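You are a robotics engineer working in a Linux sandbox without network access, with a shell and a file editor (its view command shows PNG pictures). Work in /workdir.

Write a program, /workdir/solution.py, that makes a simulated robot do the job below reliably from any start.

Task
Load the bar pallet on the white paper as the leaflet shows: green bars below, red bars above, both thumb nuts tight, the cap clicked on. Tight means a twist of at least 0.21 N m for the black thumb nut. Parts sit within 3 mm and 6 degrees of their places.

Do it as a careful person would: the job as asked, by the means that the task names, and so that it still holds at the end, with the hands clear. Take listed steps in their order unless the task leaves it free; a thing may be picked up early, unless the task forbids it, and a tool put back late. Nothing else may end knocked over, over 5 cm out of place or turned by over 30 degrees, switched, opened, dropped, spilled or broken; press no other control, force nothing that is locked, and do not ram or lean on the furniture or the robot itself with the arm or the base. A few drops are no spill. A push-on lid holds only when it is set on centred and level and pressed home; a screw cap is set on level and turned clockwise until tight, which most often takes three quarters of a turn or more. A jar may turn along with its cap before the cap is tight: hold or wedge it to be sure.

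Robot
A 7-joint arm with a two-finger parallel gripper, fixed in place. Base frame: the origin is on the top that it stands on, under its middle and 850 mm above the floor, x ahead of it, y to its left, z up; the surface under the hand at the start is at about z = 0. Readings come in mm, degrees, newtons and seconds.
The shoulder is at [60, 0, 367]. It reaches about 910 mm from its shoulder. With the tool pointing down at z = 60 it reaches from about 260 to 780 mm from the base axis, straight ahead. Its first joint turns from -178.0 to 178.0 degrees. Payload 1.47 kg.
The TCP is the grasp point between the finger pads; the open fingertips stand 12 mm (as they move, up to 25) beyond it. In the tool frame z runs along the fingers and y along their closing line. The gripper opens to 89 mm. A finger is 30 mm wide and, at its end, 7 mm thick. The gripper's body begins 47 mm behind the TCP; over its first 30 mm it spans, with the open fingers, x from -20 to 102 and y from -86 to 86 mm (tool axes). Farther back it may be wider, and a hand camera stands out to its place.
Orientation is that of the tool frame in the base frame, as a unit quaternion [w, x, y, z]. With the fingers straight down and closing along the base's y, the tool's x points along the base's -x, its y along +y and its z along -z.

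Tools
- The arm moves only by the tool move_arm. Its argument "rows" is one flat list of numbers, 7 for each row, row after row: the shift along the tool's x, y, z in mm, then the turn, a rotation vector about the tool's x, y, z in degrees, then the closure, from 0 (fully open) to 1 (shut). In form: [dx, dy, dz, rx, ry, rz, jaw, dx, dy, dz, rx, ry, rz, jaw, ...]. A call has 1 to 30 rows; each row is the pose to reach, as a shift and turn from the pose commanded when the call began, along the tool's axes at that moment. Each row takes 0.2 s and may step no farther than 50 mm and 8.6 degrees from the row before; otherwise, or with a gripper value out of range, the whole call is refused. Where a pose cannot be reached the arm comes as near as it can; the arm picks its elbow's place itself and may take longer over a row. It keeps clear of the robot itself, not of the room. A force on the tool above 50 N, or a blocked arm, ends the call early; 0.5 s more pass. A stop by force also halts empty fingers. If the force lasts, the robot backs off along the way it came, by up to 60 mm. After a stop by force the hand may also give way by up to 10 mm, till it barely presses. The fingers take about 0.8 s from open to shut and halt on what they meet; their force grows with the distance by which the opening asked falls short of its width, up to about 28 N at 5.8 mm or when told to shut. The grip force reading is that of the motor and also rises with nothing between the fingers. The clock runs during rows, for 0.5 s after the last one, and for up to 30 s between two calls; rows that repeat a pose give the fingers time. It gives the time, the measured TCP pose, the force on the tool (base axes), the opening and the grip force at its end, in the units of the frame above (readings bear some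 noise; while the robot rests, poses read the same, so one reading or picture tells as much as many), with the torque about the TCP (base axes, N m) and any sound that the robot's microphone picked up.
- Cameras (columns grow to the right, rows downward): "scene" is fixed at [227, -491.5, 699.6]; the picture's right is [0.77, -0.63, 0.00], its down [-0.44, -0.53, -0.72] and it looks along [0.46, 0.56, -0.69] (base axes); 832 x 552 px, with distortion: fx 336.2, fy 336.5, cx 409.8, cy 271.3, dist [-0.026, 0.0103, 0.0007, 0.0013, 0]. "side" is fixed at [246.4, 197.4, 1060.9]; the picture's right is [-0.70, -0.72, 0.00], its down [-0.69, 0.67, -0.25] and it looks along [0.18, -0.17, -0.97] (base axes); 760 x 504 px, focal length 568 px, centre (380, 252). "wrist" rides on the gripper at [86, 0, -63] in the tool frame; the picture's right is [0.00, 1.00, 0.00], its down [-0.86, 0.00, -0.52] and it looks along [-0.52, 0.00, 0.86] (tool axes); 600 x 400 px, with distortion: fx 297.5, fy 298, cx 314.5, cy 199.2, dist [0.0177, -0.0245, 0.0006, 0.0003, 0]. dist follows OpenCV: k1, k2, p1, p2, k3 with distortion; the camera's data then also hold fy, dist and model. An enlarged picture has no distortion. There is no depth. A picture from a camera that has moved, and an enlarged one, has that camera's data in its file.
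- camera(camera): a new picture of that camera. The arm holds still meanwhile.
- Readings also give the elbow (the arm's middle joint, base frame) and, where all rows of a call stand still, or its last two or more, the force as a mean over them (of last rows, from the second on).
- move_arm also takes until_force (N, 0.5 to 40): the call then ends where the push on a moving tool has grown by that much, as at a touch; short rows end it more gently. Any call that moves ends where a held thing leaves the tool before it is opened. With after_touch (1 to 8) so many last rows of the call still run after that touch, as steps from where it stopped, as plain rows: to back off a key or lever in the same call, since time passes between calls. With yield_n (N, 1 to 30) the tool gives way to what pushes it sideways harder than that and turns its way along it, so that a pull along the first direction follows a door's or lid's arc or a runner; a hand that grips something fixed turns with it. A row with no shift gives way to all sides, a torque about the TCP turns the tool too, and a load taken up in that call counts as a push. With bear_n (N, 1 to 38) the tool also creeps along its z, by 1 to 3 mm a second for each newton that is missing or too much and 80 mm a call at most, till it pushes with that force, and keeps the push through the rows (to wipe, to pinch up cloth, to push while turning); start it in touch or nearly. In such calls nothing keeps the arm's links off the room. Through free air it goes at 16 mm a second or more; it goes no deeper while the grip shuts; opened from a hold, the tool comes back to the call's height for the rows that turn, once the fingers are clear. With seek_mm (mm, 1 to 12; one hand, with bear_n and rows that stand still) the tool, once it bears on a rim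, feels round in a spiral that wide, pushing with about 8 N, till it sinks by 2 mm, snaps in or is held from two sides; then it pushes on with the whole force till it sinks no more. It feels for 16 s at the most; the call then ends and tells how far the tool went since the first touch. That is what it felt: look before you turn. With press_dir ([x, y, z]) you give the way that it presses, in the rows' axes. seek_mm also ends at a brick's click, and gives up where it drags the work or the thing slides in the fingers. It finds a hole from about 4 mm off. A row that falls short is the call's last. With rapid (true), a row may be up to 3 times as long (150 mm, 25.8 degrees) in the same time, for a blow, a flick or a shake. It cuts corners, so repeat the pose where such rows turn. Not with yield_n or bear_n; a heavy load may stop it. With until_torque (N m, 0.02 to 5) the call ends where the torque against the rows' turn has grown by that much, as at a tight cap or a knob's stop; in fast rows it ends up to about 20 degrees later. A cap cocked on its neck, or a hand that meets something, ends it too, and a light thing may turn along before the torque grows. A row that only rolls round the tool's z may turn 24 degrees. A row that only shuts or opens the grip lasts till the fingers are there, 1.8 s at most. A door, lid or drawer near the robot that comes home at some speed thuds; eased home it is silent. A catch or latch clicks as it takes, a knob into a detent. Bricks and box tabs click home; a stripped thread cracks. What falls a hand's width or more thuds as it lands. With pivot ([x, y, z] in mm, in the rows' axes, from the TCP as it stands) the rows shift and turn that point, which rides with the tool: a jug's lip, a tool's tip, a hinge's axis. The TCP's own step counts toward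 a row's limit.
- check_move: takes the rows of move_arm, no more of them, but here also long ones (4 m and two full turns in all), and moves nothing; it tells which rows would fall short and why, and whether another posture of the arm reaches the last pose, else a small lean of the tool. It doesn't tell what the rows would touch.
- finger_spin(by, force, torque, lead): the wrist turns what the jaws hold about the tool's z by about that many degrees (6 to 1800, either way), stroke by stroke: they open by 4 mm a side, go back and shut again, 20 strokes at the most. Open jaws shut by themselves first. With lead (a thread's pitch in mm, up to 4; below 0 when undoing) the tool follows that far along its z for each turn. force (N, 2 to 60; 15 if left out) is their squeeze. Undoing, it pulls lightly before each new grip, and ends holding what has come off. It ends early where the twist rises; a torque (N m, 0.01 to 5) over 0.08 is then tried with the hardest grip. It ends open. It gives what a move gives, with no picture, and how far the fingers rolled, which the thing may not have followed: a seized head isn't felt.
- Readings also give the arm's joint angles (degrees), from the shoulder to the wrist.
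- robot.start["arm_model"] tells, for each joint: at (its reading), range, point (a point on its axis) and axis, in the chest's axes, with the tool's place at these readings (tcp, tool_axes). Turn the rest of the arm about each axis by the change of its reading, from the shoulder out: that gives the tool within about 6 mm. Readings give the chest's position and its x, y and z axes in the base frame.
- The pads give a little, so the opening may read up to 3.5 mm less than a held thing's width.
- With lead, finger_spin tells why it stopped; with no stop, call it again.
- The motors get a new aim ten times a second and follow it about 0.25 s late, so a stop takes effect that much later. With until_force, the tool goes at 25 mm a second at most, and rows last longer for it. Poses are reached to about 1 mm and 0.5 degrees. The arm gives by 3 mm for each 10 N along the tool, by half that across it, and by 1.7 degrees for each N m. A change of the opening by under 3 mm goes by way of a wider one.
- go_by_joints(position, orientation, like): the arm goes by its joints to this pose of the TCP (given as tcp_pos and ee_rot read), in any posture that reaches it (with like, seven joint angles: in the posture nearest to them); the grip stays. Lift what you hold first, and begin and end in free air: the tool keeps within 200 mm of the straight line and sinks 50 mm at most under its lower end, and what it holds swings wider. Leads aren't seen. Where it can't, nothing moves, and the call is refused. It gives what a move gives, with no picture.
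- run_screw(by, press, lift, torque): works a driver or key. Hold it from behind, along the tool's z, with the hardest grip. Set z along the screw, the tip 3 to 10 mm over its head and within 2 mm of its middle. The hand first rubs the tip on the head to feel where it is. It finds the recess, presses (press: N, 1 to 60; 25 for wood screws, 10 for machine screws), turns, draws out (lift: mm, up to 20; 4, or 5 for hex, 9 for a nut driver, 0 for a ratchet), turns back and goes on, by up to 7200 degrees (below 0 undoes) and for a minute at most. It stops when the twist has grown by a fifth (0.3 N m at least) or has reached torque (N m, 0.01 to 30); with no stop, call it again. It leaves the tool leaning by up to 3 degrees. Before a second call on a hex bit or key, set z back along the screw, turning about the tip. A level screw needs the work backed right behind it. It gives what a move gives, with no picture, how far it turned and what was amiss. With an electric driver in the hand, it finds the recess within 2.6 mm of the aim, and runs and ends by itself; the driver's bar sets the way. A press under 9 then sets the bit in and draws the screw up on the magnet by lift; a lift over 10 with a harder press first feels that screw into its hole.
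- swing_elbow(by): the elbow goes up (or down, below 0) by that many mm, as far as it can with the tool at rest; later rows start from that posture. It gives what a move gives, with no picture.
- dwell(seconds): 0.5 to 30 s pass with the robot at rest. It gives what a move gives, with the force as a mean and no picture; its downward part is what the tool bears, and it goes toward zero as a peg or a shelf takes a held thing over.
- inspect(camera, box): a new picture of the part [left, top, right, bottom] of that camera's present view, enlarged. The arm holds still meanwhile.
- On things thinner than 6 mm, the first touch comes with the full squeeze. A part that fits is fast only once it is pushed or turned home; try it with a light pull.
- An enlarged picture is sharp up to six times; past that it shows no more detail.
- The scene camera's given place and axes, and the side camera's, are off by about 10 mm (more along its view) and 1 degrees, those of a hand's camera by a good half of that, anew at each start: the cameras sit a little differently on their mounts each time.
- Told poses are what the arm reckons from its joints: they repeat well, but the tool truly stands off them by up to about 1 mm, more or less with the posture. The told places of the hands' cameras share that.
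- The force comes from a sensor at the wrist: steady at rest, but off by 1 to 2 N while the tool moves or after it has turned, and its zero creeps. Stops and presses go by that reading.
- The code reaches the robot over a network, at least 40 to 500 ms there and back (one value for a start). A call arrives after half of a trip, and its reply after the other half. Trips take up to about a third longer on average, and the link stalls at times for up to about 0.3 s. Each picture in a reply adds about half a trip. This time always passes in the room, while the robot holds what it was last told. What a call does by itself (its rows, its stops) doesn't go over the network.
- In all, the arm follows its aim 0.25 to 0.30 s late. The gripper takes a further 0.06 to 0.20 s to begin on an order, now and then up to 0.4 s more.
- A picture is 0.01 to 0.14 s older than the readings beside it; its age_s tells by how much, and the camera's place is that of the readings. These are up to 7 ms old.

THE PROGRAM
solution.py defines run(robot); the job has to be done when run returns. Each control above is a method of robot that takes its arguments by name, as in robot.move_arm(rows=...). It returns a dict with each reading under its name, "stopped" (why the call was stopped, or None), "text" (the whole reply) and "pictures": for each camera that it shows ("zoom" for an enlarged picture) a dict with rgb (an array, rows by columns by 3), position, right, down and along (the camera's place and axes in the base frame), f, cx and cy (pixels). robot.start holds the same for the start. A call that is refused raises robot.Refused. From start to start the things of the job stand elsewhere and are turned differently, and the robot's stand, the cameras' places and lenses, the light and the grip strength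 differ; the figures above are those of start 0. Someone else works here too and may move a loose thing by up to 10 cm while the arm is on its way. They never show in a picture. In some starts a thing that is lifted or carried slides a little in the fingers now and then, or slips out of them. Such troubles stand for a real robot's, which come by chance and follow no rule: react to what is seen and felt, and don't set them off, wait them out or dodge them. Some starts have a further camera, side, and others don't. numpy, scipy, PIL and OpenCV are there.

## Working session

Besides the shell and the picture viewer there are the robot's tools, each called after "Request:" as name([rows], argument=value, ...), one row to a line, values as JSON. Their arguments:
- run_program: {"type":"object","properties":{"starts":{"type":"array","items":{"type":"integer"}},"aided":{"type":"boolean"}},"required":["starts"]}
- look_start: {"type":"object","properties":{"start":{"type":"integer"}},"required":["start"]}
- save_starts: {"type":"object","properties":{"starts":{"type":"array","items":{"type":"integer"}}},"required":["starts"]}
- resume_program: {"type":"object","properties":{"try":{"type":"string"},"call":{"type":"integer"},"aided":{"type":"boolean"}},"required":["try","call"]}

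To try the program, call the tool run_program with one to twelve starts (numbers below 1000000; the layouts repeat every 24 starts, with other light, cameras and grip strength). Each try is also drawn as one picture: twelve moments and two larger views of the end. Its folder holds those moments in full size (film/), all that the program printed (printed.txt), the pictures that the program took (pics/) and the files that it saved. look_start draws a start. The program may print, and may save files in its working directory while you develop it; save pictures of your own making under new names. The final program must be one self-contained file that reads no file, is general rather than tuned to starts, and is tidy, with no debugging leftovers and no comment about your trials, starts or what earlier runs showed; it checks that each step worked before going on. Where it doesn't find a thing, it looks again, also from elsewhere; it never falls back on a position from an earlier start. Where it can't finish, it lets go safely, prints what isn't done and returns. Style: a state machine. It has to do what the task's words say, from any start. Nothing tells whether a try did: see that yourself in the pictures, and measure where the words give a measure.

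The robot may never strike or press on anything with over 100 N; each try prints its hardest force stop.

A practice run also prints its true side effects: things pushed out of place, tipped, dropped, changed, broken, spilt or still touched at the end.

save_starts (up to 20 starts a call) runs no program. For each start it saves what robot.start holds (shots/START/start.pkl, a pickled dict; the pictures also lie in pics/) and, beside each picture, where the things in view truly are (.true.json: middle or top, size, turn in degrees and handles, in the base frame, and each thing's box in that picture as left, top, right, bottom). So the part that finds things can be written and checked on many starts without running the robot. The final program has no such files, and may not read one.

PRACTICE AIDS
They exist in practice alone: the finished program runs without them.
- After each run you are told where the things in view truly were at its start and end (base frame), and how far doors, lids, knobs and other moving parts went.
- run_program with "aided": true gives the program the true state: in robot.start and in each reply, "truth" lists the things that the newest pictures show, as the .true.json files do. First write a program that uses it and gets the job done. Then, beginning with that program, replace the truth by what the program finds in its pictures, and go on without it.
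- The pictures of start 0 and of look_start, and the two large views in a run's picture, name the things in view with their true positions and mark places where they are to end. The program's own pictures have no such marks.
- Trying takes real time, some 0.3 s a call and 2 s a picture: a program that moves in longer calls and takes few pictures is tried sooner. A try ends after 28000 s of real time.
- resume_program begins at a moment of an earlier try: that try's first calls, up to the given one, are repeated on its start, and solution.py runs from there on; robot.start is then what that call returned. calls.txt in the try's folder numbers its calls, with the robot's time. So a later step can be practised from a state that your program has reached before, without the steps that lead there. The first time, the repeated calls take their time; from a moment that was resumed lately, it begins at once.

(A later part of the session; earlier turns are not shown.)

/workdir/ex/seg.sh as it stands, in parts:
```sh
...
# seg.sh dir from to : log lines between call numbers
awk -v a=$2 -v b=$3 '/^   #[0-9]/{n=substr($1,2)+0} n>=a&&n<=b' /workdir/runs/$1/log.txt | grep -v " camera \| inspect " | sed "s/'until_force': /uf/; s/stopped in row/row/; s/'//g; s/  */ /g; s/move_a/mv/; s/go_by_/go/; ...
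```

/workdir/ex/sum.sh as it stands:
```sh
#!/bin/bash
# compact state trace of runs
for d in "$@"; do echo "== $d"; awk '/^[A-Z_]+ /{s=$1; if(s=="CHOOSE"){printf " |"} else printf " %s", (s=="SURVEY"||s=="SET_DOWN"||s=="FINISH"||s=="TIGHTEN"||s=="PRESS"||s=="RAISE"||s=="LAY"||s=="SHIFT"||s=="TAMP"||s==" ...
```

```bash
cd /workdir; ex/sum.sh runs/029* | sed 's/|[gr] \.([-0-9.]*) //g'
```

```text
== runs/029_start100
 SURVEY |g AP PI AP |g ~(0.8) |d .(0.1) |r ~(-0.6) |s .(-0.2) |n AP PI AL IN TIGHTEN(9.2)(4.2)(-0.1) CH(0.0) |n AP PI AL IN~ TIGHTEN(9.2)(3.9)(-0.4) CH(-0.7) |c AP PI AL IN PRESS CH(1.6) | FINISH
== runs/029_start101
 SURVEY |g ~(0.2) |g AP PI AL SET_DOWN |g AP PI AL IN~~~~ AL AL IN AL IN AL IN AL IN AL SET_DOWN |d .(1.0) |r AP PI AP |r AP PI AL SURVEY |r AP PI AL AL IN CH(-0.1) |s .(3.9) |n AP PI AL IN TIGHTEN(9.1)(4.7)(0.8) CH(0.5) |n AP PI AL IN TIGHTEN(8.8)(4.5)(0.8) CH(0.7) |c AP PI AL IN PRESS CH(1.8) | FINISH
== runs/029_start102
 SURVEY |n AP PI SET_DOWN SURVEY |n AP PI SET_DOWN | RAISE LAY SURVEY |n AP PI SET_DOWN | SHIFT SURVEY |g ~(-1.1) |g AP PI AP |d .(1.4) |r AP PI AL SURVEY |r ~(-0.5) |r ~(-0.5) |s .(0.7) |n AP PI AL IN TIGHTEN(9.1)(5.0)(0.4) CH(0.4) |n AP PI AL SET_DOWN |n AP PI AL SET_DOWN |n AP PI AL IN TIGHTEN(9.2)(4.6)(0.7) CH(0.7) |c AP PI AL IN PRESS CH(1.9) | FINISH
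== runs/029_start103
 SURVEY |g AP PI AL SET_DOWN |g ~(0.4) |g AP PI AL SET_DOWN |g ~(-1.4) |d .(0.4) |r AP PI AL SURVEY |s .(0.5) |n AP PI AL IN TIGHTEN(9.3)(4.1)(0.0)(0.2) CH(0.2) |n AP PI AL IN TIGHTEN(8.4)(4.0)(-0.0) CH(0.3) |c AP PI AL IN PRESS CH(1.4) | FINISH
== runs/029_start104
 SURVEY SURVEY | RAISE LAY SURVEY |g AP PI AL AL IN~ CH(-1.4) |d .(0.2) |s AP PI AL SET_DOWN |s AP PI AP | SURVEY |s AP PI AL!THUD SURVEY |s AP PI SURVEY |s AP PI AL SURVEY |s .(-0.4) |n AP PI AL IN TIGHTEN(8.9)(4.1)(0.0) CH(-0.1) |n AP PI AL IN TIGHTEN(8.1)(3.7)(-0.7)(-1.1) CH(-1.1) | SURVEY |c AP PI AL IN PRESS CH(1.6) | FINISH
== runs/029_start105
 SURVEY |g ~(-0.5) |g AP PI AL SET_DOWN |d .(1.6) |r ~(0.4) |r ~(-1.1) |s .(1.5) |n AP PI AL IN TIGHTEN(9.7)(5.1)(0.9) CH(-0.1) |n AP PI AL IN TIGHTEN(9.6)(4.4)(0.3) CH(0.0) |c AP PI AL IN PRESS CH(2.4) | FINISH
== runs/029_start106
 SURVEY |d .(0.7) |r ~(-1.3) |s .(-0.0) |n AP PI AL IN TIGHTEN(9.0)(3.9)(-0.3) CH(-0.3) |n AP PI AP |n AP PI AL IN TIGHTEN(8.7)(4.4)(-0.1) CH(0.3) |c AP PI AL IN PRESS CH(0.8) | FINISH
== runs/029_start107
 SURVEY |g AP PI AL AL IN CH(-0.1) |g AP PI AL AL IN CH(-0.3) |g AP PI AL SURVEY |g AP PI AL SET_DOWN |g AP PI AL AL IN~ CH(-1.9) |d .(0.3) |r AP PI AL IN~~ CH(-1.8) |r AP PI AL AL IN~ CH(-0.7) |s .(-0.4) |n AP PI AL IN TIGHTEN(9.1)(4.5)(-0.2)(0.1) CH(0.0) |n AP PI AL IN TIGHTEN(9.2)(4.2)(0.0) CH(-0.0) |c AP PI AL IN PRESS CH(1.5) | FINISH
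== runs/029_start108
 SURVEY | RAISE LAY SURVEY | SHIFT SURVEY |g ~(0.5) |d .(1.0) |r ~(-0.5) |s .(0.5) |n AP PI AL IN TIGHTEN(9.4)(5.1)(0.4)(-0.3) CH(-0.7) |n AP PI AL IN TIGHTEN(9.1)(5.4)(0.9)(0.5) CH(0.0) |c AP PI AL SET_DOWN |c AP PI AL IN PRESS!50N CH(1.3) | FINISH
== runs/029_start109
 SURVEY |g AP PI AL AL IN CH(0.4) |g AP PI AL IN~~ CH(-0.6) |g AP PI AL SET_DOWN |d .(2.0) |r AP PI AL SURVEY |r AP PI AL AL IN CH(-0.2) |r AP PI AL AL IN CH(-0.5) |r AP PI AL IN~~ CH(-0.1) |s .(1.1) |n AP PI AL IN TIGHTEN(9.2)(4.5)(0.0) CH(-0.3) |n AP PI AL IN TIGHTEN(9.1)(4.1)(0.4) CH(0.0) |c AP PI AL IN PRESS CH(2.1) | FINISH
== runs/029_start110
 SURVEY | SHIFT SURVEY |g AP PI AL SET_DOWN |g AP PI AL SET_DOWN |g AP PI AL SET_DOWN |d .(0.5) |r AP PI AP |r ~(-0.9) |r ~(-1.1) |s .(0.1) |n AP PI AL IN TIGHTEN(8.6)(4.2)(-0.3)(-0.2) CH(-0.0) |n AP PI AL IN TIGHTEN(8.7)(4.1)(-0.7) CH(-0.5) |c AP PI AL IN PRESS CH(1.0) | FINISH
== runs/029_start99
 SURVEY |g AP PI AL SET_DOWN |g AP PI AL SET_DOWN |g AP PI AL SET_DOWN |g ~(-1.8) |d .(0.8) | SURVEY |r ~(-0.7) |s .(-0.0) |n AP PI AL IN TIGHTEN(8.5)(4.2)(1.8)!50N!50N(-0.2)!R(-0.5) CH(-0.8) |n AP PI AL IN TIGHTEN(8.5)(3.6)(-0.6) CH(-0.9) | SURVEY |c AP PI AL!R!R!R!R!R!R!R!R AL!R!R!R!R AL!R!R!R!R SET_DOWN!R!R!R!R!R!R!R!R!R!R!R!R!R!R!R!R!R!R!R!R!R!R!R!R!R!R!R!R!R!R!R!R SET_DOWN!R!R!R!R!R!R!R!R!R!R!R!R!R!R!R!R!R!R!R!R!R!R!R!R!R!R!R!R!R!R!R!R SET_DOWN!R!R!R!R!R!R!R!R!R!R!R!R!R!R!R!R!R!R!R!R!R!R!R!R!R!R!R!R!R!R!R!R SET_DOWN!R!R!R!R!R!R!R!R!R!R!R!R!R!R!R!R!R!R!R!R!R!R!R!R!R!R!R!R!R!R!R!R SET_DOWN!R!R!R!R!R!R!R!R!R!R!R!R!R!R!R!R!R!R!R!R!R!R!R!R!R!R!R!R!R!R!R!R SET_DOWN!R!R!R!R!R!R!R!R!R!R!R!R!R!R!R!R!R!R!R!R!R!R!R!R!R!R!R!R!R!R!R!R SET_DOWN!R!R!R!R!R!R!R!R!R!R!R!R!R!R!R!R!R!R!R!R!R!R!R!R!R!R!R!R!R!R!R!R SET_DOWN!R!R!R!R!R!R!R!R!R!R!R!R!R!R!R!R!R!R!R!R!R!R!R!R!R!R!R!R!R!R!R!R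 SET_DOWN!R!R!R!R!R!R!R!R!R!R!R!R!R!R!R!R!R!R!R!R!R!R!R!R!R!R!R!R!R!R!R!R SET_DOWN!R!R!R!R!R!R!R!R!R!R!R!R!R!R!R!R!R!R!R!R!R!R!R!R!R!R!R!R!R!R!R!R SET_DOWN!R!R!R!R!R!R!R!R!R!R!R!R!R!R!R!R!R!R!R!R!R!R!R!R!R!R!R!R!R!R!R!R SET_DOWN!R!R!R!R!R!R!R!R!R!R!R!R!R!R!R!R!R!R!R!R!R!R!R!R!R!R!R!R!R!R!R!R SET_DOWN!R!R!R!R!R!R!R!R!R!R!R!R!R!R!R!R!R!R!R!R!R!R!R!R!R!R!R!R!R!R!R!R SET_DOWN!R!R!R!R!R!R!R!R!R!R!R!R!R!R!R!R!R!R!R!R!R!R!R!R!R!R!R!R!R!R!R!R SET_DOWN!R!R!R!R!R!R!R!R!R!R!R!R!R!R!R!R!R!R!R!R!R!R!R!R!R!R!R!R!R!R!R!R SET_DOWN!R!R!R!R!R!R!R!R!R!R!R!R!R!R!R!R!R!R!R!R!R!R!R!R!R!R!R!R!R!R!R!R SET_DOWN!R!R!R!R!R!R!R!R!R!R!R!R!R!R!R!R!R!R!R!R!R!R!R!R!R!R!R!R!R!R!R!R SET_DOWN!R!R!R!R!R!R!R!R!R!R!R!R!R!R!R!R!R!R!R!R!R!R!R!R!R!R!R!R!R!R!R!R SET_DOWN!R!R!R!R!R!R!R!R!R!R!R!R!R!R!R!R!R!R!R!R!R!R!R!R!R!R!R!R!R!R!R!R SET_DOWN!R!R!R!R!R!R!R!R!R!R!R!R!R!R!R!R!R!R!R!R!R!R!R!R!R!R!R!R!R!R!R!R SET_DOWN!R!R!R!R!R!R!R!R!R!R!R!R!R!R!R!R!R!R!R!R!R!R!R!R!R!R!R!R!R!R!R!R SET_DOWN!R!R!R!R!R!R!R!R!R!R!R!R!R!R!R!R!R!R!R!R!R!R!R!R!R!R!R!R!R!R!R!R SET_DOWN!R!R!R!R!R!R!R!R!R!R!R!R!R!R!R!R!R!R!R!R!R!R!R!R!R!R!R!R!R!R!R!R SET_DOWN!R!R!R!R!R!R!R!R!R!R!R!R!R!R!R!R!R!R!R!R!R!R!R!R!R!R!R!R!R!R!R!R FINISH SET_DOWN!R!R!R!R!R!R!R!R!R!R!R!R!R!R!R!R!R!R!R!R!R!R!R!R!R!R!R!R!R!R!R!R
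```

```bash
cd /workdir; grep -v " camera \| inspect " runs/029_start108/log.txt | grep -B14 -A8 "passed its limit" | sed "s/'until_force': /uf/; s/STOP stopped in row/row/; s/: touchw.*//" | cut -c1-170
```

```text
   #589 1225s go_by_ [258.9 210.2 200.1] F [ 0.5  1.3 -0.6] o 19.7  [ 45 -23   1 163   1  40  -1]  
   #590 1226s go_by_ [215.2 164.  174.4] F [ 0.7  1.4 -0.7] o 19.7  [ 46 -36   2 176   1  40  -1]  
   #591 1227s move_a [215.  164.  154.9] F [ 0.6  1.4 -0.9] o 19.7    
  held (array([ 1.7,  0.7, 22.6]), [0.0, -0.0, -1.0]) 0.98
  pallet True [229.1 168.5  -0.3] y108.9 t0.2 0.9
  pin 2 goal [213.9 163.3 109.3] y47.2 t0.2
INSERT cap
   #595 1230s move_a [213.3 163.1 124.2] F [ 0.9  1.5 -1.1] o 19.7    
   #596 1232s move_a [214.3 163.9 112.5] F [0.7 1.2 1.6] o 19.7 {uf4}  row 9
PRESS cap
   #597 1233s move_a [213.7 163.1 112.5] F [ 0.1 -0.2 -0.1] o 27.6    
   #598 1235s move_a [213.7 162.7 142.3] F [0.1 0.  0.1] o 27.6    
   #599 1236s move_a [213.8 162.9 142.2] F [ 0.  -0.1  0. ] o 0.0    
   #600 1237s move_a [215.3 163.8 133.2] F [ 0.  -0.1 -0.1] o 0.0 {uf10}   
   #601 1240s move_a [215.8 164.2 121.6] F [-0.3  0.1  1.4] o 0.0 {uf28}  row 9: the force on the tool passed its limit at 50 N (the  {'heard': 'snap'}
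   #602 1241s move_a [215.8 164.5 142.3] F [ 0.1 -0.1  0. ] o 0.0    
CHECK cap
   #603 1243s move_a [215.7 164.4 142.1] F [-0.1 -0.1  0. ] o 28.1    
   #604 1244s move_a [215.5 164.6 164.9] F [ 0.1 -0.1 -0.1] o 28.1    
  pallet True [229.1 169.2  -0.3] y108.9 t0.2 0.93
  on pin 1.3 ((1.0), [0.1, -0.4])
CHOOSE cap
FINISH cap
```

```bash
cd /workdir; sed -i 's#| sed .s/AP PI AL IN CH#| sed "s/\\(!R\\)\\{2,\\}/!RR/g" &#' ex/sum.sh; awk '/^TIGHTEN/{t=1} t{print} /^CHECK/{if(t)exit}' runs/029_start99/log.txt | grep -v " camera \| inspect " | sed "s/'until_force': /uf/; s/STOP stopped in row/row/; s/: touchw.*//" | cut -c1-260;  awk '/^APPROACH cap/{t=1} t{print}' runs/029_start99/log.txt | grep -v " camera \| inspect " | head -30 | cut -c1-240
```

```text
TIGHTEN nut
   #408 621s move_a [199.7 173.3 117.6] F [ 0.1 -0.3 -0.2] o 44.8    
   #409 622s move_a [199.7 173.3 117.5] F [-0.1  0.  -0.1] o 44.8    
   #410 623s move_a [199.7 173.3 117.5] F [-0.1  0.1 -0.2] o 44.8    
   #411 624s move_a [200.2 173.5 142.5] F [0.2 0.2 0.2] o 44.8    
   #412 625s go_by_ [200.5 173.  142.3] F [ 0.8 -0.5 -0.4] o 44.8  [ 43 -27  12 178  11  29 -87]  
  pallet True [216.1 254.4  -0.9] y88.5 t0.2 0.9
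  on pin 8.5 ((0.99), [-0.3, 0.4])
   #416 628s move_a [200.6 173.  114.7] F [0.  0.2 0.3] o 44.8 {uf7}   
   #417 690s finger [200.1 172.6 110.4] F [-0.3  0.5 -0.3] o 47.6 {'by': 1500, 'torque': 0.2, 'force': 9, 'lead': 1.5} [ 44 -15   9 178   8  18  -4]  {'fingers rolled': 980.0, 'strokes': 6}
   #418 691s move_a [200.1 172.5 110.3] F [-0.3  0.5 -0.1] o 44.8    
   #419 692s move_a [200.1 172.8 110.3] F [-0.2 -0.1 -0.1] o 44.8    
   #420 693s move_a [200.  172.7 110.2] F [-0.5 -0.4  0.1] o 44.8    
   #421 694s move_a [199.2 172.2 135.5] F [-0.1  0.2  0.2] o 44.8    
   #422 695s go_by_ [200.2 173.2 138.6] F [-0.5  0.  -0.3] o 44.8  [ 40 -26  17 178  16  28 -90]  
  pallet True [215.7 254.3  -0.9] y88.6 t0.2 0.95
  on pin 4.2 ((0.99), [-0.2, 0.5])
   #426 698s move_a [200.1 173.1 110.4] F [-0.1  0.3  0.8] o 44.8 {uf7}   
   #427 758s finger [200.  172.  107.3] F [0.2 0.2 0.3] o 47.2 {'by': 1399, 'torque': 0.2, 'force': 9, 'lead': 1.5} [ 40 -14  17 178  14  16 -38]  {'fingers rolled': 590.0, 'strokes': 7}
   #428 759s move_a [200.  172.  107.2] F [0.1 0.  0.5] o 45.2    
   #429 760s move_a [200.1 172.1 107.2] F [0.3 0.1 0.1] o 45.2    
   #430 761s move_a [200.  172.1 107.1] F [-0.1  0.2  0.2] o 45.2    
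   #431 762s move_a [199.  171.6 132.7] F [0.2 0.3 0.4] o 45.2    
   #432 763s go_by_ [199.8 172.7 135.6] F [0.  0.2 0.5] o 45.2  [ 39 -26  19 178  18  27 -91]  
  pallet True [216.  254.4  -0.8] y88.6 t0.2 0.94
  on pin 1.8 ((0.93), [-0.0, 0.7])
   #436 766s move_a [199.8 173.4 107.8] F [ 0.  -0.2 -0.1] o 45.2 {uf7}   
   #437 829s finger [192.3 171.5 103.8] F [ 1.3  0.1 -5.8] o 30.4 {'by': 836, 'torque': 0.2, 'force': 9, 'lead': 1.5} [ 46 -13  10 179   9  14 -71] STOP the force on the tool passed its limit at 50 N (the readings are from  {'fingers rolled': 540.0, 'strokes':
   #438 830s move_a [192.9 172.1 102.7] F [-0.1 -0.4 -0.3] o 44.4   row 1: the force on the tool passed its limit at 50 N (the  
   #439 831s move_a [192.5 171.6 102.7] F [ 0.2 -0.2  0.1] o 45.2    
   #440 832s move_a [192.5 171.7 102.7] F [-0.1  0.  -0.1] o 45.2    
   #441 833s move_a [192.1 171.1 128. ] F [-0.1 -0.2  0. ] o 45.2    
   #442 834s go_by_ [200.2 173.4 133.7] F [-0.4 -0.4  0. ] o 45.2  [ 39 -25  19 178  18  26 -91]  
  pallet True [208.5 252.7  -0.8] y88.6 t0.3 0.98
  on pin -0.2 ((0.96), [-0.0, 0.4])
   #446 840s move_a [192.6 170.9 106.3] F [0.1 0.1 0. ] o 45.2 {uf7}   
   #447 861s finger [192.4 170.8 106.6] F [0.  0.3 0.1] o 48.0 {'by': 400, 'torque': 0.2, 'force': 9, 'lead': 1.5} [  50  -15    4  180    4   15 -134] STOP the twist at the wrist rose to the torque asked for {'fingers rolled': 54.0, 'strokes': 3}
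   #448 873s finger [189.7 168.5 105.8] F [0.  0.6 0.5] o 46.8 {'by': 8, 'torque': 0.37} [  50  -15    5  180    5   15 -129] STOP the twist at the wrist rose to the torque asked for {'fingers rolled': 0.0, 'strokes': 2}
   #449 874s move_a [189.7 168.5 105.7] F [0.1 0.4 0.6] o 44.8    
   #450 875s move_a [189.7 168.3 105.6] F [0.1 0.4 0.5] o 44.8    
   #451 876s move_a [189.7 168.2 105.4] F [ 0.2  0.4 -0.3] o 44.8    
   #452 877s move_a [189.6 168.3 131.1] F [ 0.3  0.5 -0.2] o 44.8    
   # 452 go_by_joints REFUSED it found no way there; nothing moved
   #453 878s move_a [192.8 171.1 134.2] F [0.  0.1 0.2] o 44.8    
  pallet True [212.5 248.1  -0.8] y82.0 t0.3 0.64
  on pin -0.5 ((0.96), [-0.4, 0.5])
CHECK nut
APPROACH cap
   #543 1153s go_by_ [285.6 167.1 272.4] F [0.4 0.8 0.3] o 88.8  [ 47 -45  -6 165 -15  51 -16]  
   #544 1154s go_by_ [317.9 109.7 218.1] F [ 0.6  0.6 -0.3] o 88.8  [ 36 -43 -15 176 -32  33  17]  
   #545 1156s go_by_ [336.2  46.5 165.5] F [ 0.4  0.1 -0.1] o 88.8  [  4 -22 -15 178 -78   1  66]  
   #549 1159s move_a [382.1  47.5 195.2] F [0.5 0.3 0.2] o 88.8    
   #553 1163s go_by_ [338.2  49.6 164.7] F [ 0.4  0.4 -0.6] o 88.8  [  2 -22 -10 177 -76   1  69]  
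  target cap [404.9  48.9  17.1] y3.4 t24.1 0.99 tool [395.1  49.1  39. ] y-0.7 t24.1 cpu 2.0
PICK cap
   #554 1165s move_a [378.   49.6  77.4] F [ 0.5 -0.3  0.2] o 32.8    
   #556 1167s move_a [394.8  48.9  38.9] F [ 0.   0.2 -0.1] o 32.8 {'until_force': 7}   
   #557 1168s move_a [394.9  48.8  39. ] F [0.1 0.3 0.2] o 19.6    
   #558 1170s move_a [382.8  49.2  66.6] F [ 0.2  0.3 -0.6] o 19.6    
   #559 1171s move_a [338.6  49.8 165.2] F [ 0.3  0.5 -0.4] o 19.6    
ALIGN cap
   # 559 go_by_joints REFUSED it found no way there; nothing moved
   # 559 go_by_joints REFUSED it found no way there; nothing moved
   # 559 go_by_joints REFUSED it found no way there; nothing moved
   # 559 go_by_joints REFUSED it found no way there; nothing moved
   #560 1172s move_a [364.9  54.2 185. ] F [ 0.7  0.2 -0.2] o 19.6    
   # 560 go_by_joints REFUSED it found no way there; nothing moved
   # 560 go_by_joints REFUSED it found no way there; nothing moved
   # 560 go_by_joints REFUSED it found no way there; nothing moved
   # 560 go_by_joints REFUSED it found no way there; nothing moved
ALIGN cap
   # 560 go_by_joints REFUSED it found no way there; nothing moved
   # 560 go_by_joints REFUSED it found no way there; nothing moved
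   # 560 go_by_joints REFUSED it found no way there; nothing moved
   # 560 go_by_joints REFUSED it found no way there; nothing moved
ALIGN cap
   # 560 go_by_joints REFUSED it found no way there; nothing moved
```

```bash
cd /workdir; grep -v " camera \| inspect " runs/029_start101/log.txt | awk '/^CHOOSE/{n++} n>=5&&n<=7' | awk '/^INSERT/{i++} i>=1' | sed "s/'until_force': /uf/; s/STOP stopped in row/row/; s/: touchw.*//; s/  */ /g" | cut -c1-110 | awk '/wig/{w++} w>=1||1' | tail -n +1 | grep -v go_by | head -110
```

```text
INSERT green
 #157 318s move_a [521.1 234. 133.5] F [-0.1 0.4 -1.8] o 24.8 
 #158 320s move_a [522.3 234.1 112.5] F [ 0.6 -0.3 0.1] o 24.8 {uf7} row 6
 #159 327s move_a [522.4 234.3 112.5] F [ 1.2 -1.3 4.8] o 24.8 {'wig': 1} 
 #160 328s move_a [521.7 233.5 112.6] F [ 2.6 -0.9 -0.4] o 24.8 
 #161 330s move_a [519.6 233.3 108.7] F [-1.1 1. -6.3] o 24.8 {uf11} row 3
 #162 337s move_a [520.5 234. 109.9] F [-2.4 -0.7 -0.1] o 24.8 {'wig': 1} 
 #163 338s move_a [520.4 234.2 103.2] F [ 0.1 1.5 -8.2] o 24.8 {uf11} row 4
 #164 345s move_a [521.1 234.2 104.5] F [-2.5 -0.5 0.1] o 24.8 {'wig': 1} 
 #165 346s move_a [520.5 234.4 102.6] F [-1.1 0.7 -4.7] o 24.8 {uf11} row 3
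 #166 353s move_a [520.8 234.5 102.3] F [-2.5 -0.5 0.4] o 24.8 {'wig': 1} 
 #167 355s move_a [520.9 234.7 101.2] F [-1.2 0.8 -4. ] o 24.8 {uf11} row 3
 #168 356s move_a [521.2 234.2 104.2] F [-1.4 2. -6.2] o 24.8 
 #169 358s move_a [521.9 233.9 148.8] F [ 0.4 0.2 -1.7] o 24.8 {uf9} 
ALIGN green
 #170 359s move_a [521.7 233.8 148.3] F [ 0.1 0.1 -1.8] o 24.8 
 held [13.8 -0.5 24.7 0.3 -3.2 -0. ] 1.0
 pallet True [472.1 167. -0.1] y44.8 t0.1 0.86
ALIGN green
 #173 363s move_a [519.9 234.7 147.6] F [-0.1 -0.3 -1.5] o 24.8 
 held [13.8 -0.6 24.8 0.3 -3.2 -0.1] 1.0
 pallet True [472.4 167. -0.1] y44.7 t0.1 0.89
 pin 4 goal [519.5 235.2 48.5] y-45.3 t3.3
INSERT green
 #176 366s move_a [519.8 235.5 137.3] F [-0.1 -0.1 -1.7] o 24.8 
 #177 370s move_a [519.8 235.2 58.5] F [ 0. -0.1 -1.6] o 24.8 {uf7} 
 #178 372s move_a [520. 235.4 48.6] F [-0.7 -0.1 1.8] o 24.8 {uf7} 
 #179 373s move_a [519.7 234.7 50.6] F [ 0. 0.1 -1.7] o 24.8 
 #180 378s move_a [519.8 235.1 148.7] F [-0.2 0.2 -1.5] o 24.8 {uf9} 
ALIGN green
 #181 379s move_a [519.6 235. 148.5] F [-0.1 0. -1.5] o 24.8 
 held [13.9 -0.7 24.9 0.3 -3.2 -0. ] 1.0
 pallet True [472.3 167. -0.1] y44.8 t0.1 0.89
 pin 4 goal [519.3 235.2 48.6] y-45.3 t3.3
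INSERT green
 #184 382s move_a [519.7 235.3 137.2] F [-0.1 0.1 -1.6] o 24.8 
 #185 386s move_a [519.7 235.3 58.2] F [-0.2 0.1 -1.8] o 24.8 {uf7} 
 #186 389s move_a [519.7 235.3 48.5] F [0.7 0.3 0.2] o 24.8 {uf7} 
 #187 390s move_a [519.3 234.8 50.5] F [ 0. -0.1 -1.8] o 24.8 
 #188 394s move_a [519. 235. 148.6] F [-0.2 -0.2 -1.8] o 24.8 {uf9} 
ALIGN green
 #189 396s move_a [519.1 235.1 148.5] F [ 0.2 0.2 -1.6] o 24.8 
 held [14. -0.7 24.9 0.3 -3.2 -0. ] 0.99
 pallet True [472.4 167. -0.1] y44.8 t0.2 0.87
 pin 4 goal [519.2 235.3 48.6] y-45.3 t3.3
INSERT green
 #192 399s move_a [519.2 235. 136.7] F [-0.1 -0.1 -1.5] o 24.8 
 #193 403s move_a [519.6 235.7 58.1] F [-0.1 0.2 -1.5] o 24.8 {uf7} 
 #194 405s move_a [519.8 235.5 48.5] F [-0.4 -0.4 1.1] o 24.8 {uf7} 
 #195 406s move_a [519.2 235.1 50.6] F [ 0.2 -0.3 -1.9] o 24.8 
 #196 411s move_a [519.3 235.4 148.5] F [-0.2 0.2 -1.8] o 24.8 {uf9} 
ALIGN green
 #197 412s move_a [519.3 235.4 148.3] F [-0.1 0.2 -1.5] o 24.8 
 held [13.9 -0.5 24.8 0.2 -3.2 -0.1] 1.0
 pallet True [472.3 167. -0.1] y44.9 t0.2 0.85
 pin 4 goal [519.3 235.4 48.5] y-45.2 t3.3
INSERT green
 #200 415s move_a [519.4 235.5 136.9] F [-0.1 0. -1.6] o 24.8 
 #201 419s move_a [519.4 235.3 58. ] F [ 0. -0.2 -1.8] o 24.8 {uf7} 
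 #202 421s move_a [519.8 235.5 48.7] F [-1. -0.5 1.6] o 24.8 {uf7} 
 #203 422s move_a [519. 235.3 50.6] F [ 0.1 0.2 -1.7] o 24.8 
 #204 427s move_a [519.2 235.8 148.1] F [ 0. 0.1 -1.9] o 24.8 {uf9} 
ALIGN green
SET_DOWN green
 held [14.8 -0.6 27.8 -0. -7.1 -0.1] 0.93
 #211 444s move_a [522.5 13.3 78.4] F [ 0.9 0. -1.6] o 24.8 
 #212 446s move_a [522.6 13.7 46.6] F [ 0. 0. -1.7] o 24.8 {uf5} 
 #213 448s move_a [522.8 13.5 39.1] F [-0.1 0.1 -1.4] o 24.8 {uf4} row 7
 #214 450s move_a [522. 13.9 39. ] F [-0.2 -0.1 -0.1] o 38.4 
 #215 452s move_a [532.7 24.5 164.1] F [-0.1 -0.1 0.1] o 38.4 
CHOOSE green
 target green [510.4 0.1 13.3] y45.2 t0.0 0.0 tool [520.3 10.1 38.7] y-134.8 t0.0 cpu 0.2
APPROACH green
 target green [509.9 1.5 13.7] y45.1 t0.6 0.91 tool [519.6 11.3 39.2] y-134.9 t0.6 cpu 0.5
PICK green
 #219 458s move_a [519.6 11.2 81.4] F [-0.1 -0.3 0.8] o 38.4 
 #221 460s move_a [519.4 11.3 39.3] F [0.2 0. 0. ] o 38.4 {uf7} 
 #222 462s move_a [519.5 11.2 39.7] F [ 0.2 -0.4 0.7] o 24.8 
 #223 463s move_a [518.5 11.5 68.9] F [-0.8 0.3 -2.1] o 24.8 
 #224 465s move_a [518.7 10.2 165.3] F [-0.2 -0.2 -1.9] o 24.8 
ALIGN green
 #226 469s move_a [520.5 234.3 146.3] F [-0.8 -0.3 -2.1] o 24.8 
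 held [13.8 -0.7 27.3 0. 0.3 -0. ] 0.98
 pallet True [472. 167.2 -0.1] y44.8 t0.2 0.88
 pin 4 goal [519.8 234.3 51.9] y-45.2 t0.2
INSERT green
 #229 472s move_a [520. 233.9 137.3] F [-0.2 -0.1 -1.5] o 24.8 
 #230 476s move_a [519.8 234.1 57.9] F [ 0.5 0. -1.7] o 24.8 {uf7} 
 #231 478s move_a [520.3 234. 51.6] F [-0.6 -0.2 0.3] o 24.8 {uf7} row 6
CHECK green
 #232 480s move_a [520.6 234.9 52. ] F [1.2 1.5 0.7] o 32.0 
 #233 482s move_a [519.3 233.6 164.5] F [ 0.1 -0.2 -0.3] o 32.4 
 pallet True [472.2 167.3 -0.1] y44.9 t0.2 0.85
 on pin 0.0 ((0.73), [-0.2, -0.2])
```

```bash
cd /workdir; grep -v " camera \| inspect " runs/029_start104/log.txt | awk '/^APPROACH strap/{t=1} /^APPROACH nut/{if(t)exit} t' | grep "^[A-Z]\|target\|held\|   strap\|thud\|left the" | cut -c1-150
```

```text
APPROACH strap
  target strap [498.6 305.5  10.8] y135.5 t19.5 1.0 tool [500.4 307.4  29.8] y135.5 t9.5 cpu 1.7
PICK strap
ALIGN strap
SET_DOWN strap
  held [ 1.  -0.  19.4 10.2 -0.1 -0. ] 0.93
CHOOSE strap
  target strap [ 294.8 -259.3    5.4] y-92.9 t0.0 0.0 tool [ 294.8 -259.3   24.6] y87.1 t0.0 cpu 0.2
APPROACH strap
  target strap [ 294.4 -258.9    3.5] y-93.1 t0.2 0.93 tool [ 294.4 -259.    22.6] y86.9 t0.2 cpu 0.3
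PICK strap
APPROACH strap
CHOOSE strap
SURVEY strap
    strap [ 206.3 -231.7    3.9] y-90.1 t0.0 1.0 0.94
CHOOSE strap
  target strap [ 206.3 -231.7    3.9] y-90.1 t0.0 1.0 tool [ 206.3 -231.7   23.1] y89.9 t0.0 cpu 0.4
APPROACH strap
  target strap [ 205.8 -232.6    3.1] y-90.1 t0.1 0.94 tool [ 205.8 -232.7   22.3] y89.9 t0.1 cpu 0.3
PICK strap
ALIGN strap
   #445 719s go_by_ [ 354.4 -106.2  200.5] F [ 0.2 -0.2 -0.2] o 0.0  [ -18  -18   -2  158   -1   40 -144] STOP the held thing left the tool; the comma
SURVEY strap
    strap [ 362.9 -111.2    6.8] y-42.9 t0.2 1.0 0.86
CHOOSE strap
  target strap [ 362.9 -111.2    6.8] y-42.9 t0.2 1.0 tool [ 363.  -111.2   25.9] y137.1 t0.2 cpu 0.2
APPROACH strap
  target strap [ 362.9 -111.1    7.1] y-42.8 t0.2 1.0 tool [ 362.9 -111.    26.2] y137.2 t0.2 cpu 0.2
PICK strap
SURVEY strap
    strap [ 362.1 -112.1    6.7] y-43.3 t0.1 1.0 0.89
CHOOSE strap
  target strap [ 362.1 -112.1    6.7] y-43.3 t0.1 1.0 tool [ 362.1 -112.1   25.8] y-43.3 t0.1 cpu 0.1
APPROACH strap
  target strap [ 362.5 -112.3    7.1] y-43.2 t0.1 1.0 tool [ 362.4 -112.3   26.2] y-43.2 t0.1 cpu 0.3
PICK strap
ALIGN strap
SURVEY strap
    strap [ 361.2 -112.9    6.5] y-42.5 t0.5 1.0 1.0
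CHOOSE strap
  target strap [ 361.2 -112.9    6.5] y-42.5 t0.5 1.0 tool [ 361.3 -112.8   25.6] y-42.5 t0.5 cpu 0.1
APPROACH strap
  target strap [ 361.3 -113.     7.1] y-42.5 t0.4 1.0 tool [ 361.4 -112.9   26.3] y-42.5 t0.4 cpu 0.3
PICK strap
ALIGN strap
  held [-1.6  0.5 20.3  0.1 -0.1  0. ] 0.91
INSERT strap
CHECK strap
CHOOSE strap
  target nut [432.2 185.   14.2] y0.0 t0.2 0.96 tool [432.2 184.9  37.3] y-63.0 t0.2 cpu 0.8
```

```bash
cd /workdir; ls; wc -l src/*; cat build.sh; cat ex/sub.py; cat ex/sum.sh
```

```text
build.sh
dev.py
ex
mont.py
pics
rect.py
runs
shots
solution.py
src
src_v3
src_v6
src_v7
src_v8
start0
tmp
tr.py
    18 src/00_head.py
    90 src/10_geometry.py
   171 src/20_parts.py
   238 src/30_vision.py
   306 src/40_detect.py
   242 src/50_arm.py
   413 src/60_plan.py
   718 src/70_job.py
  2196 total
#!/bin/bash
cd /workdir; for f in src/*.py; do cat $f; echo; done | cat -s > /dev/null
if [ "$1" = final ]; then cat src/*.py > solution.py; else cat src/*.py ex/debug.py $@ > solution.py; fi
python3 -c "import ast;ast.parse(open('/workdir/solution.py').read())" && wc -l solution.py
def sub(f,a,b,n=1):
    f='/workdir/src/'+f.replace('src/',''); s=open(f).read(); assert s.count(a)>=1,(f,a); assert n==0 or s.count(a)==1,('many',f,a); open(f,'w').write(s.replace(a,b))
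def between(f,a,b,new):
    """replace from the start of a up to the start of b"""
    f='/workdir/src/'+f.replace('src/',''); s=open(f).read(); i=s.index(a); j=s.index(b,i+1) if b else len(s); open(f,'w').write(s[:i]+new+s[j:])
#!/bin/bash
# compact state trace of runs
for d in "$@"; do echo "== $d"; awk '/^[A-Z_]+ /{s=$1; if(s=="CHOOSE"){printf " |"} else printf " %s", (s=="SURVEY"||s=="SET_DOWN"||s=="FINISH"||s=="TIGHTEN"||s=="PRESS"||s=="RAISE"||s=="LAY"||s=="SHIFT"||s=="TAMP"||s=="SETTLE")?s:substr(s,1,2)} /target/{if(s=="CHOOSE")printf "%s",substr($2,1,1)} /wig/{printf "~"} /on pin/{printf "(%s)",$3} /REFUSED/{printf "!R"} /thud/{printf "!THUD"} /passed its limit/{printf "!50N"} /out of reach/{printf "!OOR"} /Traceback/{printf "!CRASH"} END{print ""}' $d/log.txt | sed "s/\(!R\)\{2,\}/!RR/g" | sed 's/AP PI AL IN CH/./g; s/AP PI AL IN~ CH/~/g'; done
```

```bash
cd /workdir; cat src/50_arm.py
```

```text
# ---------------------------------------------------------------- the arm

class Chain:
    """The arm's kinematics, from the model that the robot tells."""

    def __init__(self, start):
        model, chest = start["arm_model"], np.array(start["chest position"], float)
        self.zero = np.array(model["at"], float)
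        self.limits = np.array(model["range"], float) + (4, -4)
        self.limits[3] = (26, 178)
        self.points = np.array(model["point"], float) + chest
        self.axes = unit(np.array(model["axis"], float))
        self.tool = frame(model["tcp"] + chest, Rotation.from_matrix(np.array(model["tool_axes"]).T).as_matrix())
        self.shoulder = self.points[0]

    def forward(self, joints):
        """Tool pose, and a point on each joint's axis with that axis."""
        rotation, shift, points, axes = np.eye(3), np.zeros(3), [], []
        for point, axis, angle in zip(self.points, self.axes, joints - self.zero):
            points.append(rotation @ point + shift)
            axes.append(rotation @ axis)
            rotation = rotation @ turn(axis * angle)
            shift = points[-1] - rotation @ point
        return frame(shift, rotation) @ self.tool, np.array(points), np.array(axes)

    def solve(self, goal, like, weights=(0.05, 0.05, 1, 0.05, 0.3, 0.05, 0.02)):
        """Joint angles for a tool pose, in a posture near `like`; None if there are none."""
        low, high = self.limits.T
        joints = np.clip(like, low, high)
        for count in range(45):
            pose, points, axes = self.forward(joints)
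            miss = np.r_[(goal[:3, 3] - pose[:3, 3]) / 300, np.radians(turn_of(goal[:3, :3] @ pose[:3, :3].T))]
            if count > 12 and np.linalg.norm(miss) < 3e-4:
                return joints
            slopes = np.vstack([np.cross(axes, pose[:3, 3] - points).T / 300, axes.T])
            pull = np.square(weights) * (3e-3 if count < 12 else 0.0)
            stiff = pull + (2e-3 if count < 12 else 2e-4)
            for _ in range(3):
                step = np.degrees(np.linalg.solve(slopes.T @ slopes + np.diag(stiff),
                                                  slopes.T @ miss + pull * np.radians(like - joints)))
                stuck = (np.abs(step) > 1e-3) & np.where(step < 0, joints <= low, joints >= high)
                if not stuck.any():
                    break
                stiff = stiff + 1e4 * stuck
            joints = np.clip(joints + step * min(1, 25 / max(np.abs(step).max(), 1e-9)), low, high)
        return None

    def radius(self, point):
        return gap(point, self.shoulder)

    def bearing(self, point):
        return np.degrees(np.arctan2(*(point - self.shoulder)[1::-1]))

    def within(self, point, near, far):
        """The nearest point in a ring round the base."""
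        ring = self.shoulder + np.clip(self.radius(point), near, far) * heading(self.bearing(point))
        return np.array([ring[0], ring[1], point[2]])

    def posture(self, goal):
        """Joint angles for a tool pose with the elbow up and near the line to the hand, or None."""
        wrist = goal[:3, 3] - 270 * goal[:3, 2]
        radius = self.radius(wrist)
        lean, bend = (np.interp(radius, (200, 700), ends) for ends in ((5, 55), (155, 60)))
        for swing in (0, 25) if 190 < radius < 240 else (0,):
            like = np.array([self.bearing(wrist), lean, swing, bend, swing, 35, 0])
            like[6] = wrap(yaw_of(self.forward(like)[0]) - yaw_of(goal))
            joints = self.solve(goal, like)
            if joints is not None:
                points = self.forward(joints)[1] - self.shoulder
                swung = abs(points[3] @ unit(np.cross(points[4], UP)))
                if swung < 150 and np.hypot(*points[4, :2]) > 138 and abs(joints[4]) < 80:
                    return joints
        return None

    def legs(self, start, end, depth=3):
        """Postures to pass through so that the tool keeps near the straight line, but off the base."""
        a, b = self.forward(start)[0], self.forward(end)[0]
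        least = min(self.radius(a), self.radius(b), 330)

        def on_line(share):
            return self.within(a[:3, 3] + share * (b[:3, 3] - a[:3, 3]), least, np.inf)

        strays = False
        for share in (0.25, 0.5, 0.75):
            pose = self.forward(start + share * (end - start))[0]
            off = pose[:3, 3] - on_line(share)
            lean = np.linalg.norm(pose[:3, 2] - (a[:3, 2] + share * (b[:3, 2] - a[:3, 2])))
            strays |= np.linalg.norm(off) > 45 or off[2] < -10 or lean > 0.17
        if depth and strays:
            like = (start + end) / 2
            pose = self.forward(like)[0]
            level = turn(np.degrees(np.cross(pose[:3, 2], unit(a[:3, 2] + b[:3, 2])))) @ pose[:3, :3]
            middle = self.solve(frame(on_line(0.5), level), like, np.ones(7))
            if middle is not None:
                return self.legs(start, middle, depth - 1) + self.legs(middle, end, depth - 1)
        return [end]


class Arm:
    """The robot's calls, in base-frame poses. `aim` is the pose that it was last told."""

    def __init__(self, robot):
        self.robot, self.reading = robot, robot.start
        self.chain = Chain(robot.start)
        self.aim = self.pose
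        self.closure = 0.0
        self.mount = np.eye(4)
        self.latched = False  # whether the cap was last heard to snap on rather than to pop off

    @property
    def pose(self):
        w, x, y, z = self.reading["ee_rot"]
        return frame(self.reading["tcp_pos"], Rotation.from_quat([x, y, z, w]).as_matrix())

    @property
    def joints(self):
        return np.array(self.reading["joint angles"], float)

    @property
    def opening(self):
        return self.reading["opening"]

    @property
    def force(self):
        return np.array(self.reading["force"], float)

    def call(self, name, **arguments):
        self.reading = getattr(self.robot, name)(**arguments)
        for sound in re.findall("snap|click|pop", str(self.reading.get("heard"))):
            self.latched = sound != "pop"
        return self.reading["stopped"]

    def rows(self, goal, step=35.0, swing=7.0):
        change = inverse(self.aim) @ goal
        whole = np.r_[change[:3, 3], turn_of(change)]
        count = int(max(1, np.ceil(np.linalg.norm(whole[:3]) / step), np.ceil(np.linalg.norm(whole[3:]) / swing)))
        return [[*(whole * k / count), self.closure] for k in range(1, count + 1)]

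    def move(self, goal, step=35.0, swing=7.0, **guard):
        """Move straight to a pose; returns whether the move ran to its end."""
        while True:
            rows = self.rows(goal, step, swing)
            begin, last = self.aim, np.array(rows[:30][-1])
            stopped = self.call("move_arm", rows=[float(v) for row in rows[:30] for v in row], **guard)
            self.aim = begin @ frame(last[:3], turn(last[3:6]))
            if stopped and "row's line" in stopped:
                way = self.aim[:3, 3] - begin[:3, 3]
                share = np.clip((self.pose[:3, 3] - begin[:3, 3]) @ way / max(way @ way, 1e-6), 0, 1)
                self.aim = begin @ frame(share * last[:3], turn(share * last[3:6]))
            elif stopped or np.linalg.norm(self.aim[:3, 3] - self.pose[:3, 3]) > 6:
                self.aim = self.pose
                return False
            if stopped or len(rows) <= 30:
                return not stopped

    def shift(self, by, **how):
        return self.move(shifted(self.aim, by), **how)

    def unwind(self, angle):
        """Roll the hand till the last joint stands at an angle."""
        part = (angle - self.joints[6]) / 2
        for _ in range(2):
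            self.move(self.aim @ flat(0, 0, 0, part), swing=20)

    def can_move(self, goal):
        reply = self.robot.check_move(rows=[float(v) for row in self.rows(goal, 45.0, 8.0)[:30] for v in row])
        return "fall short" not in reply["text"] or str(reply.get("would fall short")).startswith("no")

    def travel(self, goal, joints, again=True):
        """Go by the joints through free air; returns whether the arm got there."""
        legs = self.chain.legs(self.joints, joints)
        for leg in legs:
            pose = goal if leg is legs[-1] else self.chain.forward(leg)[0]
            x, y, z, w = Rotation.from_matrix(pose[:3, :3]).as_quat()
            try:
                stopped = self.call("go_by_joints", position=pose[:3, 3].tolist(), orientation=[w, x, y, z],
                                    like=leg.tolist())
            except self.robot.Refused:
                if leg is not legs[-1]:
                    continue
                if alike(self.aim, goal, 130, 30):
                    return self.move(goal)
                return again and self.unfold() and self.travel(goal, joints, False)
            self.aim = self.pose if stopped else pose
            if stopped:
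                return False
        return True

    def unfold(self):
        """Move the hand out from near the base, where the arm may find no way by its joints."""
        place = self.chain.within(self.aim[:3, 3] + 20 * UP, 310, np.inf)
        return gap(place, self.aim) > 20 and self.move(frame(place, self.aim[:3, :3]))

    def follow(self, poses):
        """Pass through poses, one row for each; returns whether the move ran to its end."""
        changes = [inverse(self.aim) @ pose for pose in poses]
        stopped = self.call("move_arm", rows=[float(v) for change in changes
                                              for v in (*change[:3, 3], *turn_of(change), self.closure)])
        arrived = not stopped and np.linalg.norm(poses[-1][:3, 3] - self.pose[:3, 3]) < 10
        self.aim = poses[-1] if arrived else self.pose
        return arrived

    def wiggle(self, first, last):
        """Press down lightly and feel round in a spiral between two radii, so that a hole finds its pin."""
        spiral = [radius * heading(45 * k) - depth * UP
                  for k, (radius, depth) in enumerate(np.linspace((first, 1.0), (last, 2.4), 28))]
        self.follow([shifted(self.aim, shift) for shift in spiral + [-2.4 * UP] * 2])

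    def spin(self, degrees, torque, lead=0):
        """Turn what stands between the fingers clockwise; returns whether the twist rose to the torque."""
        stopped = self.call("finger_spin", by=int(degrees), torque=torque,
                            **({"force": 9, "lead": lead} if lead else {}))
        self.aim = self.pose
        return "torque asked for" in (stopped or "")

    def set_opening(self, opening):
        """The opening that the fingers take during the next move."""
        self.closure = float(np.clip(1 - opening / FULL_OPENING, 0, 1))

    def grip(self, opening):
        self.set_opening(opening)
        self.call("move_arm", rows=[0, 0, 0, 0, 0, 0, self.closure])

    def look(self, box=None):
        """A picture of the hand camera, or an enlarged part of it."""
        if box is None:
            self.call("dwell", seconds=0.5)
            picture = self.robot.camera(camera="wrist")["pictures"]["wrist"]
        else:
            picture = self.robot.inspect(camera="wrist", box=[int(v) for v in box])["pictures"]["zoom"]
        return View(picture, self.mount, self.pose, self.opening)

    def zoom(self, view, point, size):
        """Enlarge so many millimetres round a point of the view just taken."""
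        half = np.clip(size * view.scale(point) / 2, 34, view.height / 2) * np.array([view.width / view.height, 1])
        middle = np.clip(view.project(point), half, (view.width, view.height) - half)
        return self.look(np.r_[middle - half, middle + half].round())

    def fixed_views(self):
        names = [name for name in self.robot.start["pictures"] if name != "wrist"]
        return [View(self.robot.camera(camera=name)["pictures"][name]) for name in names]
```

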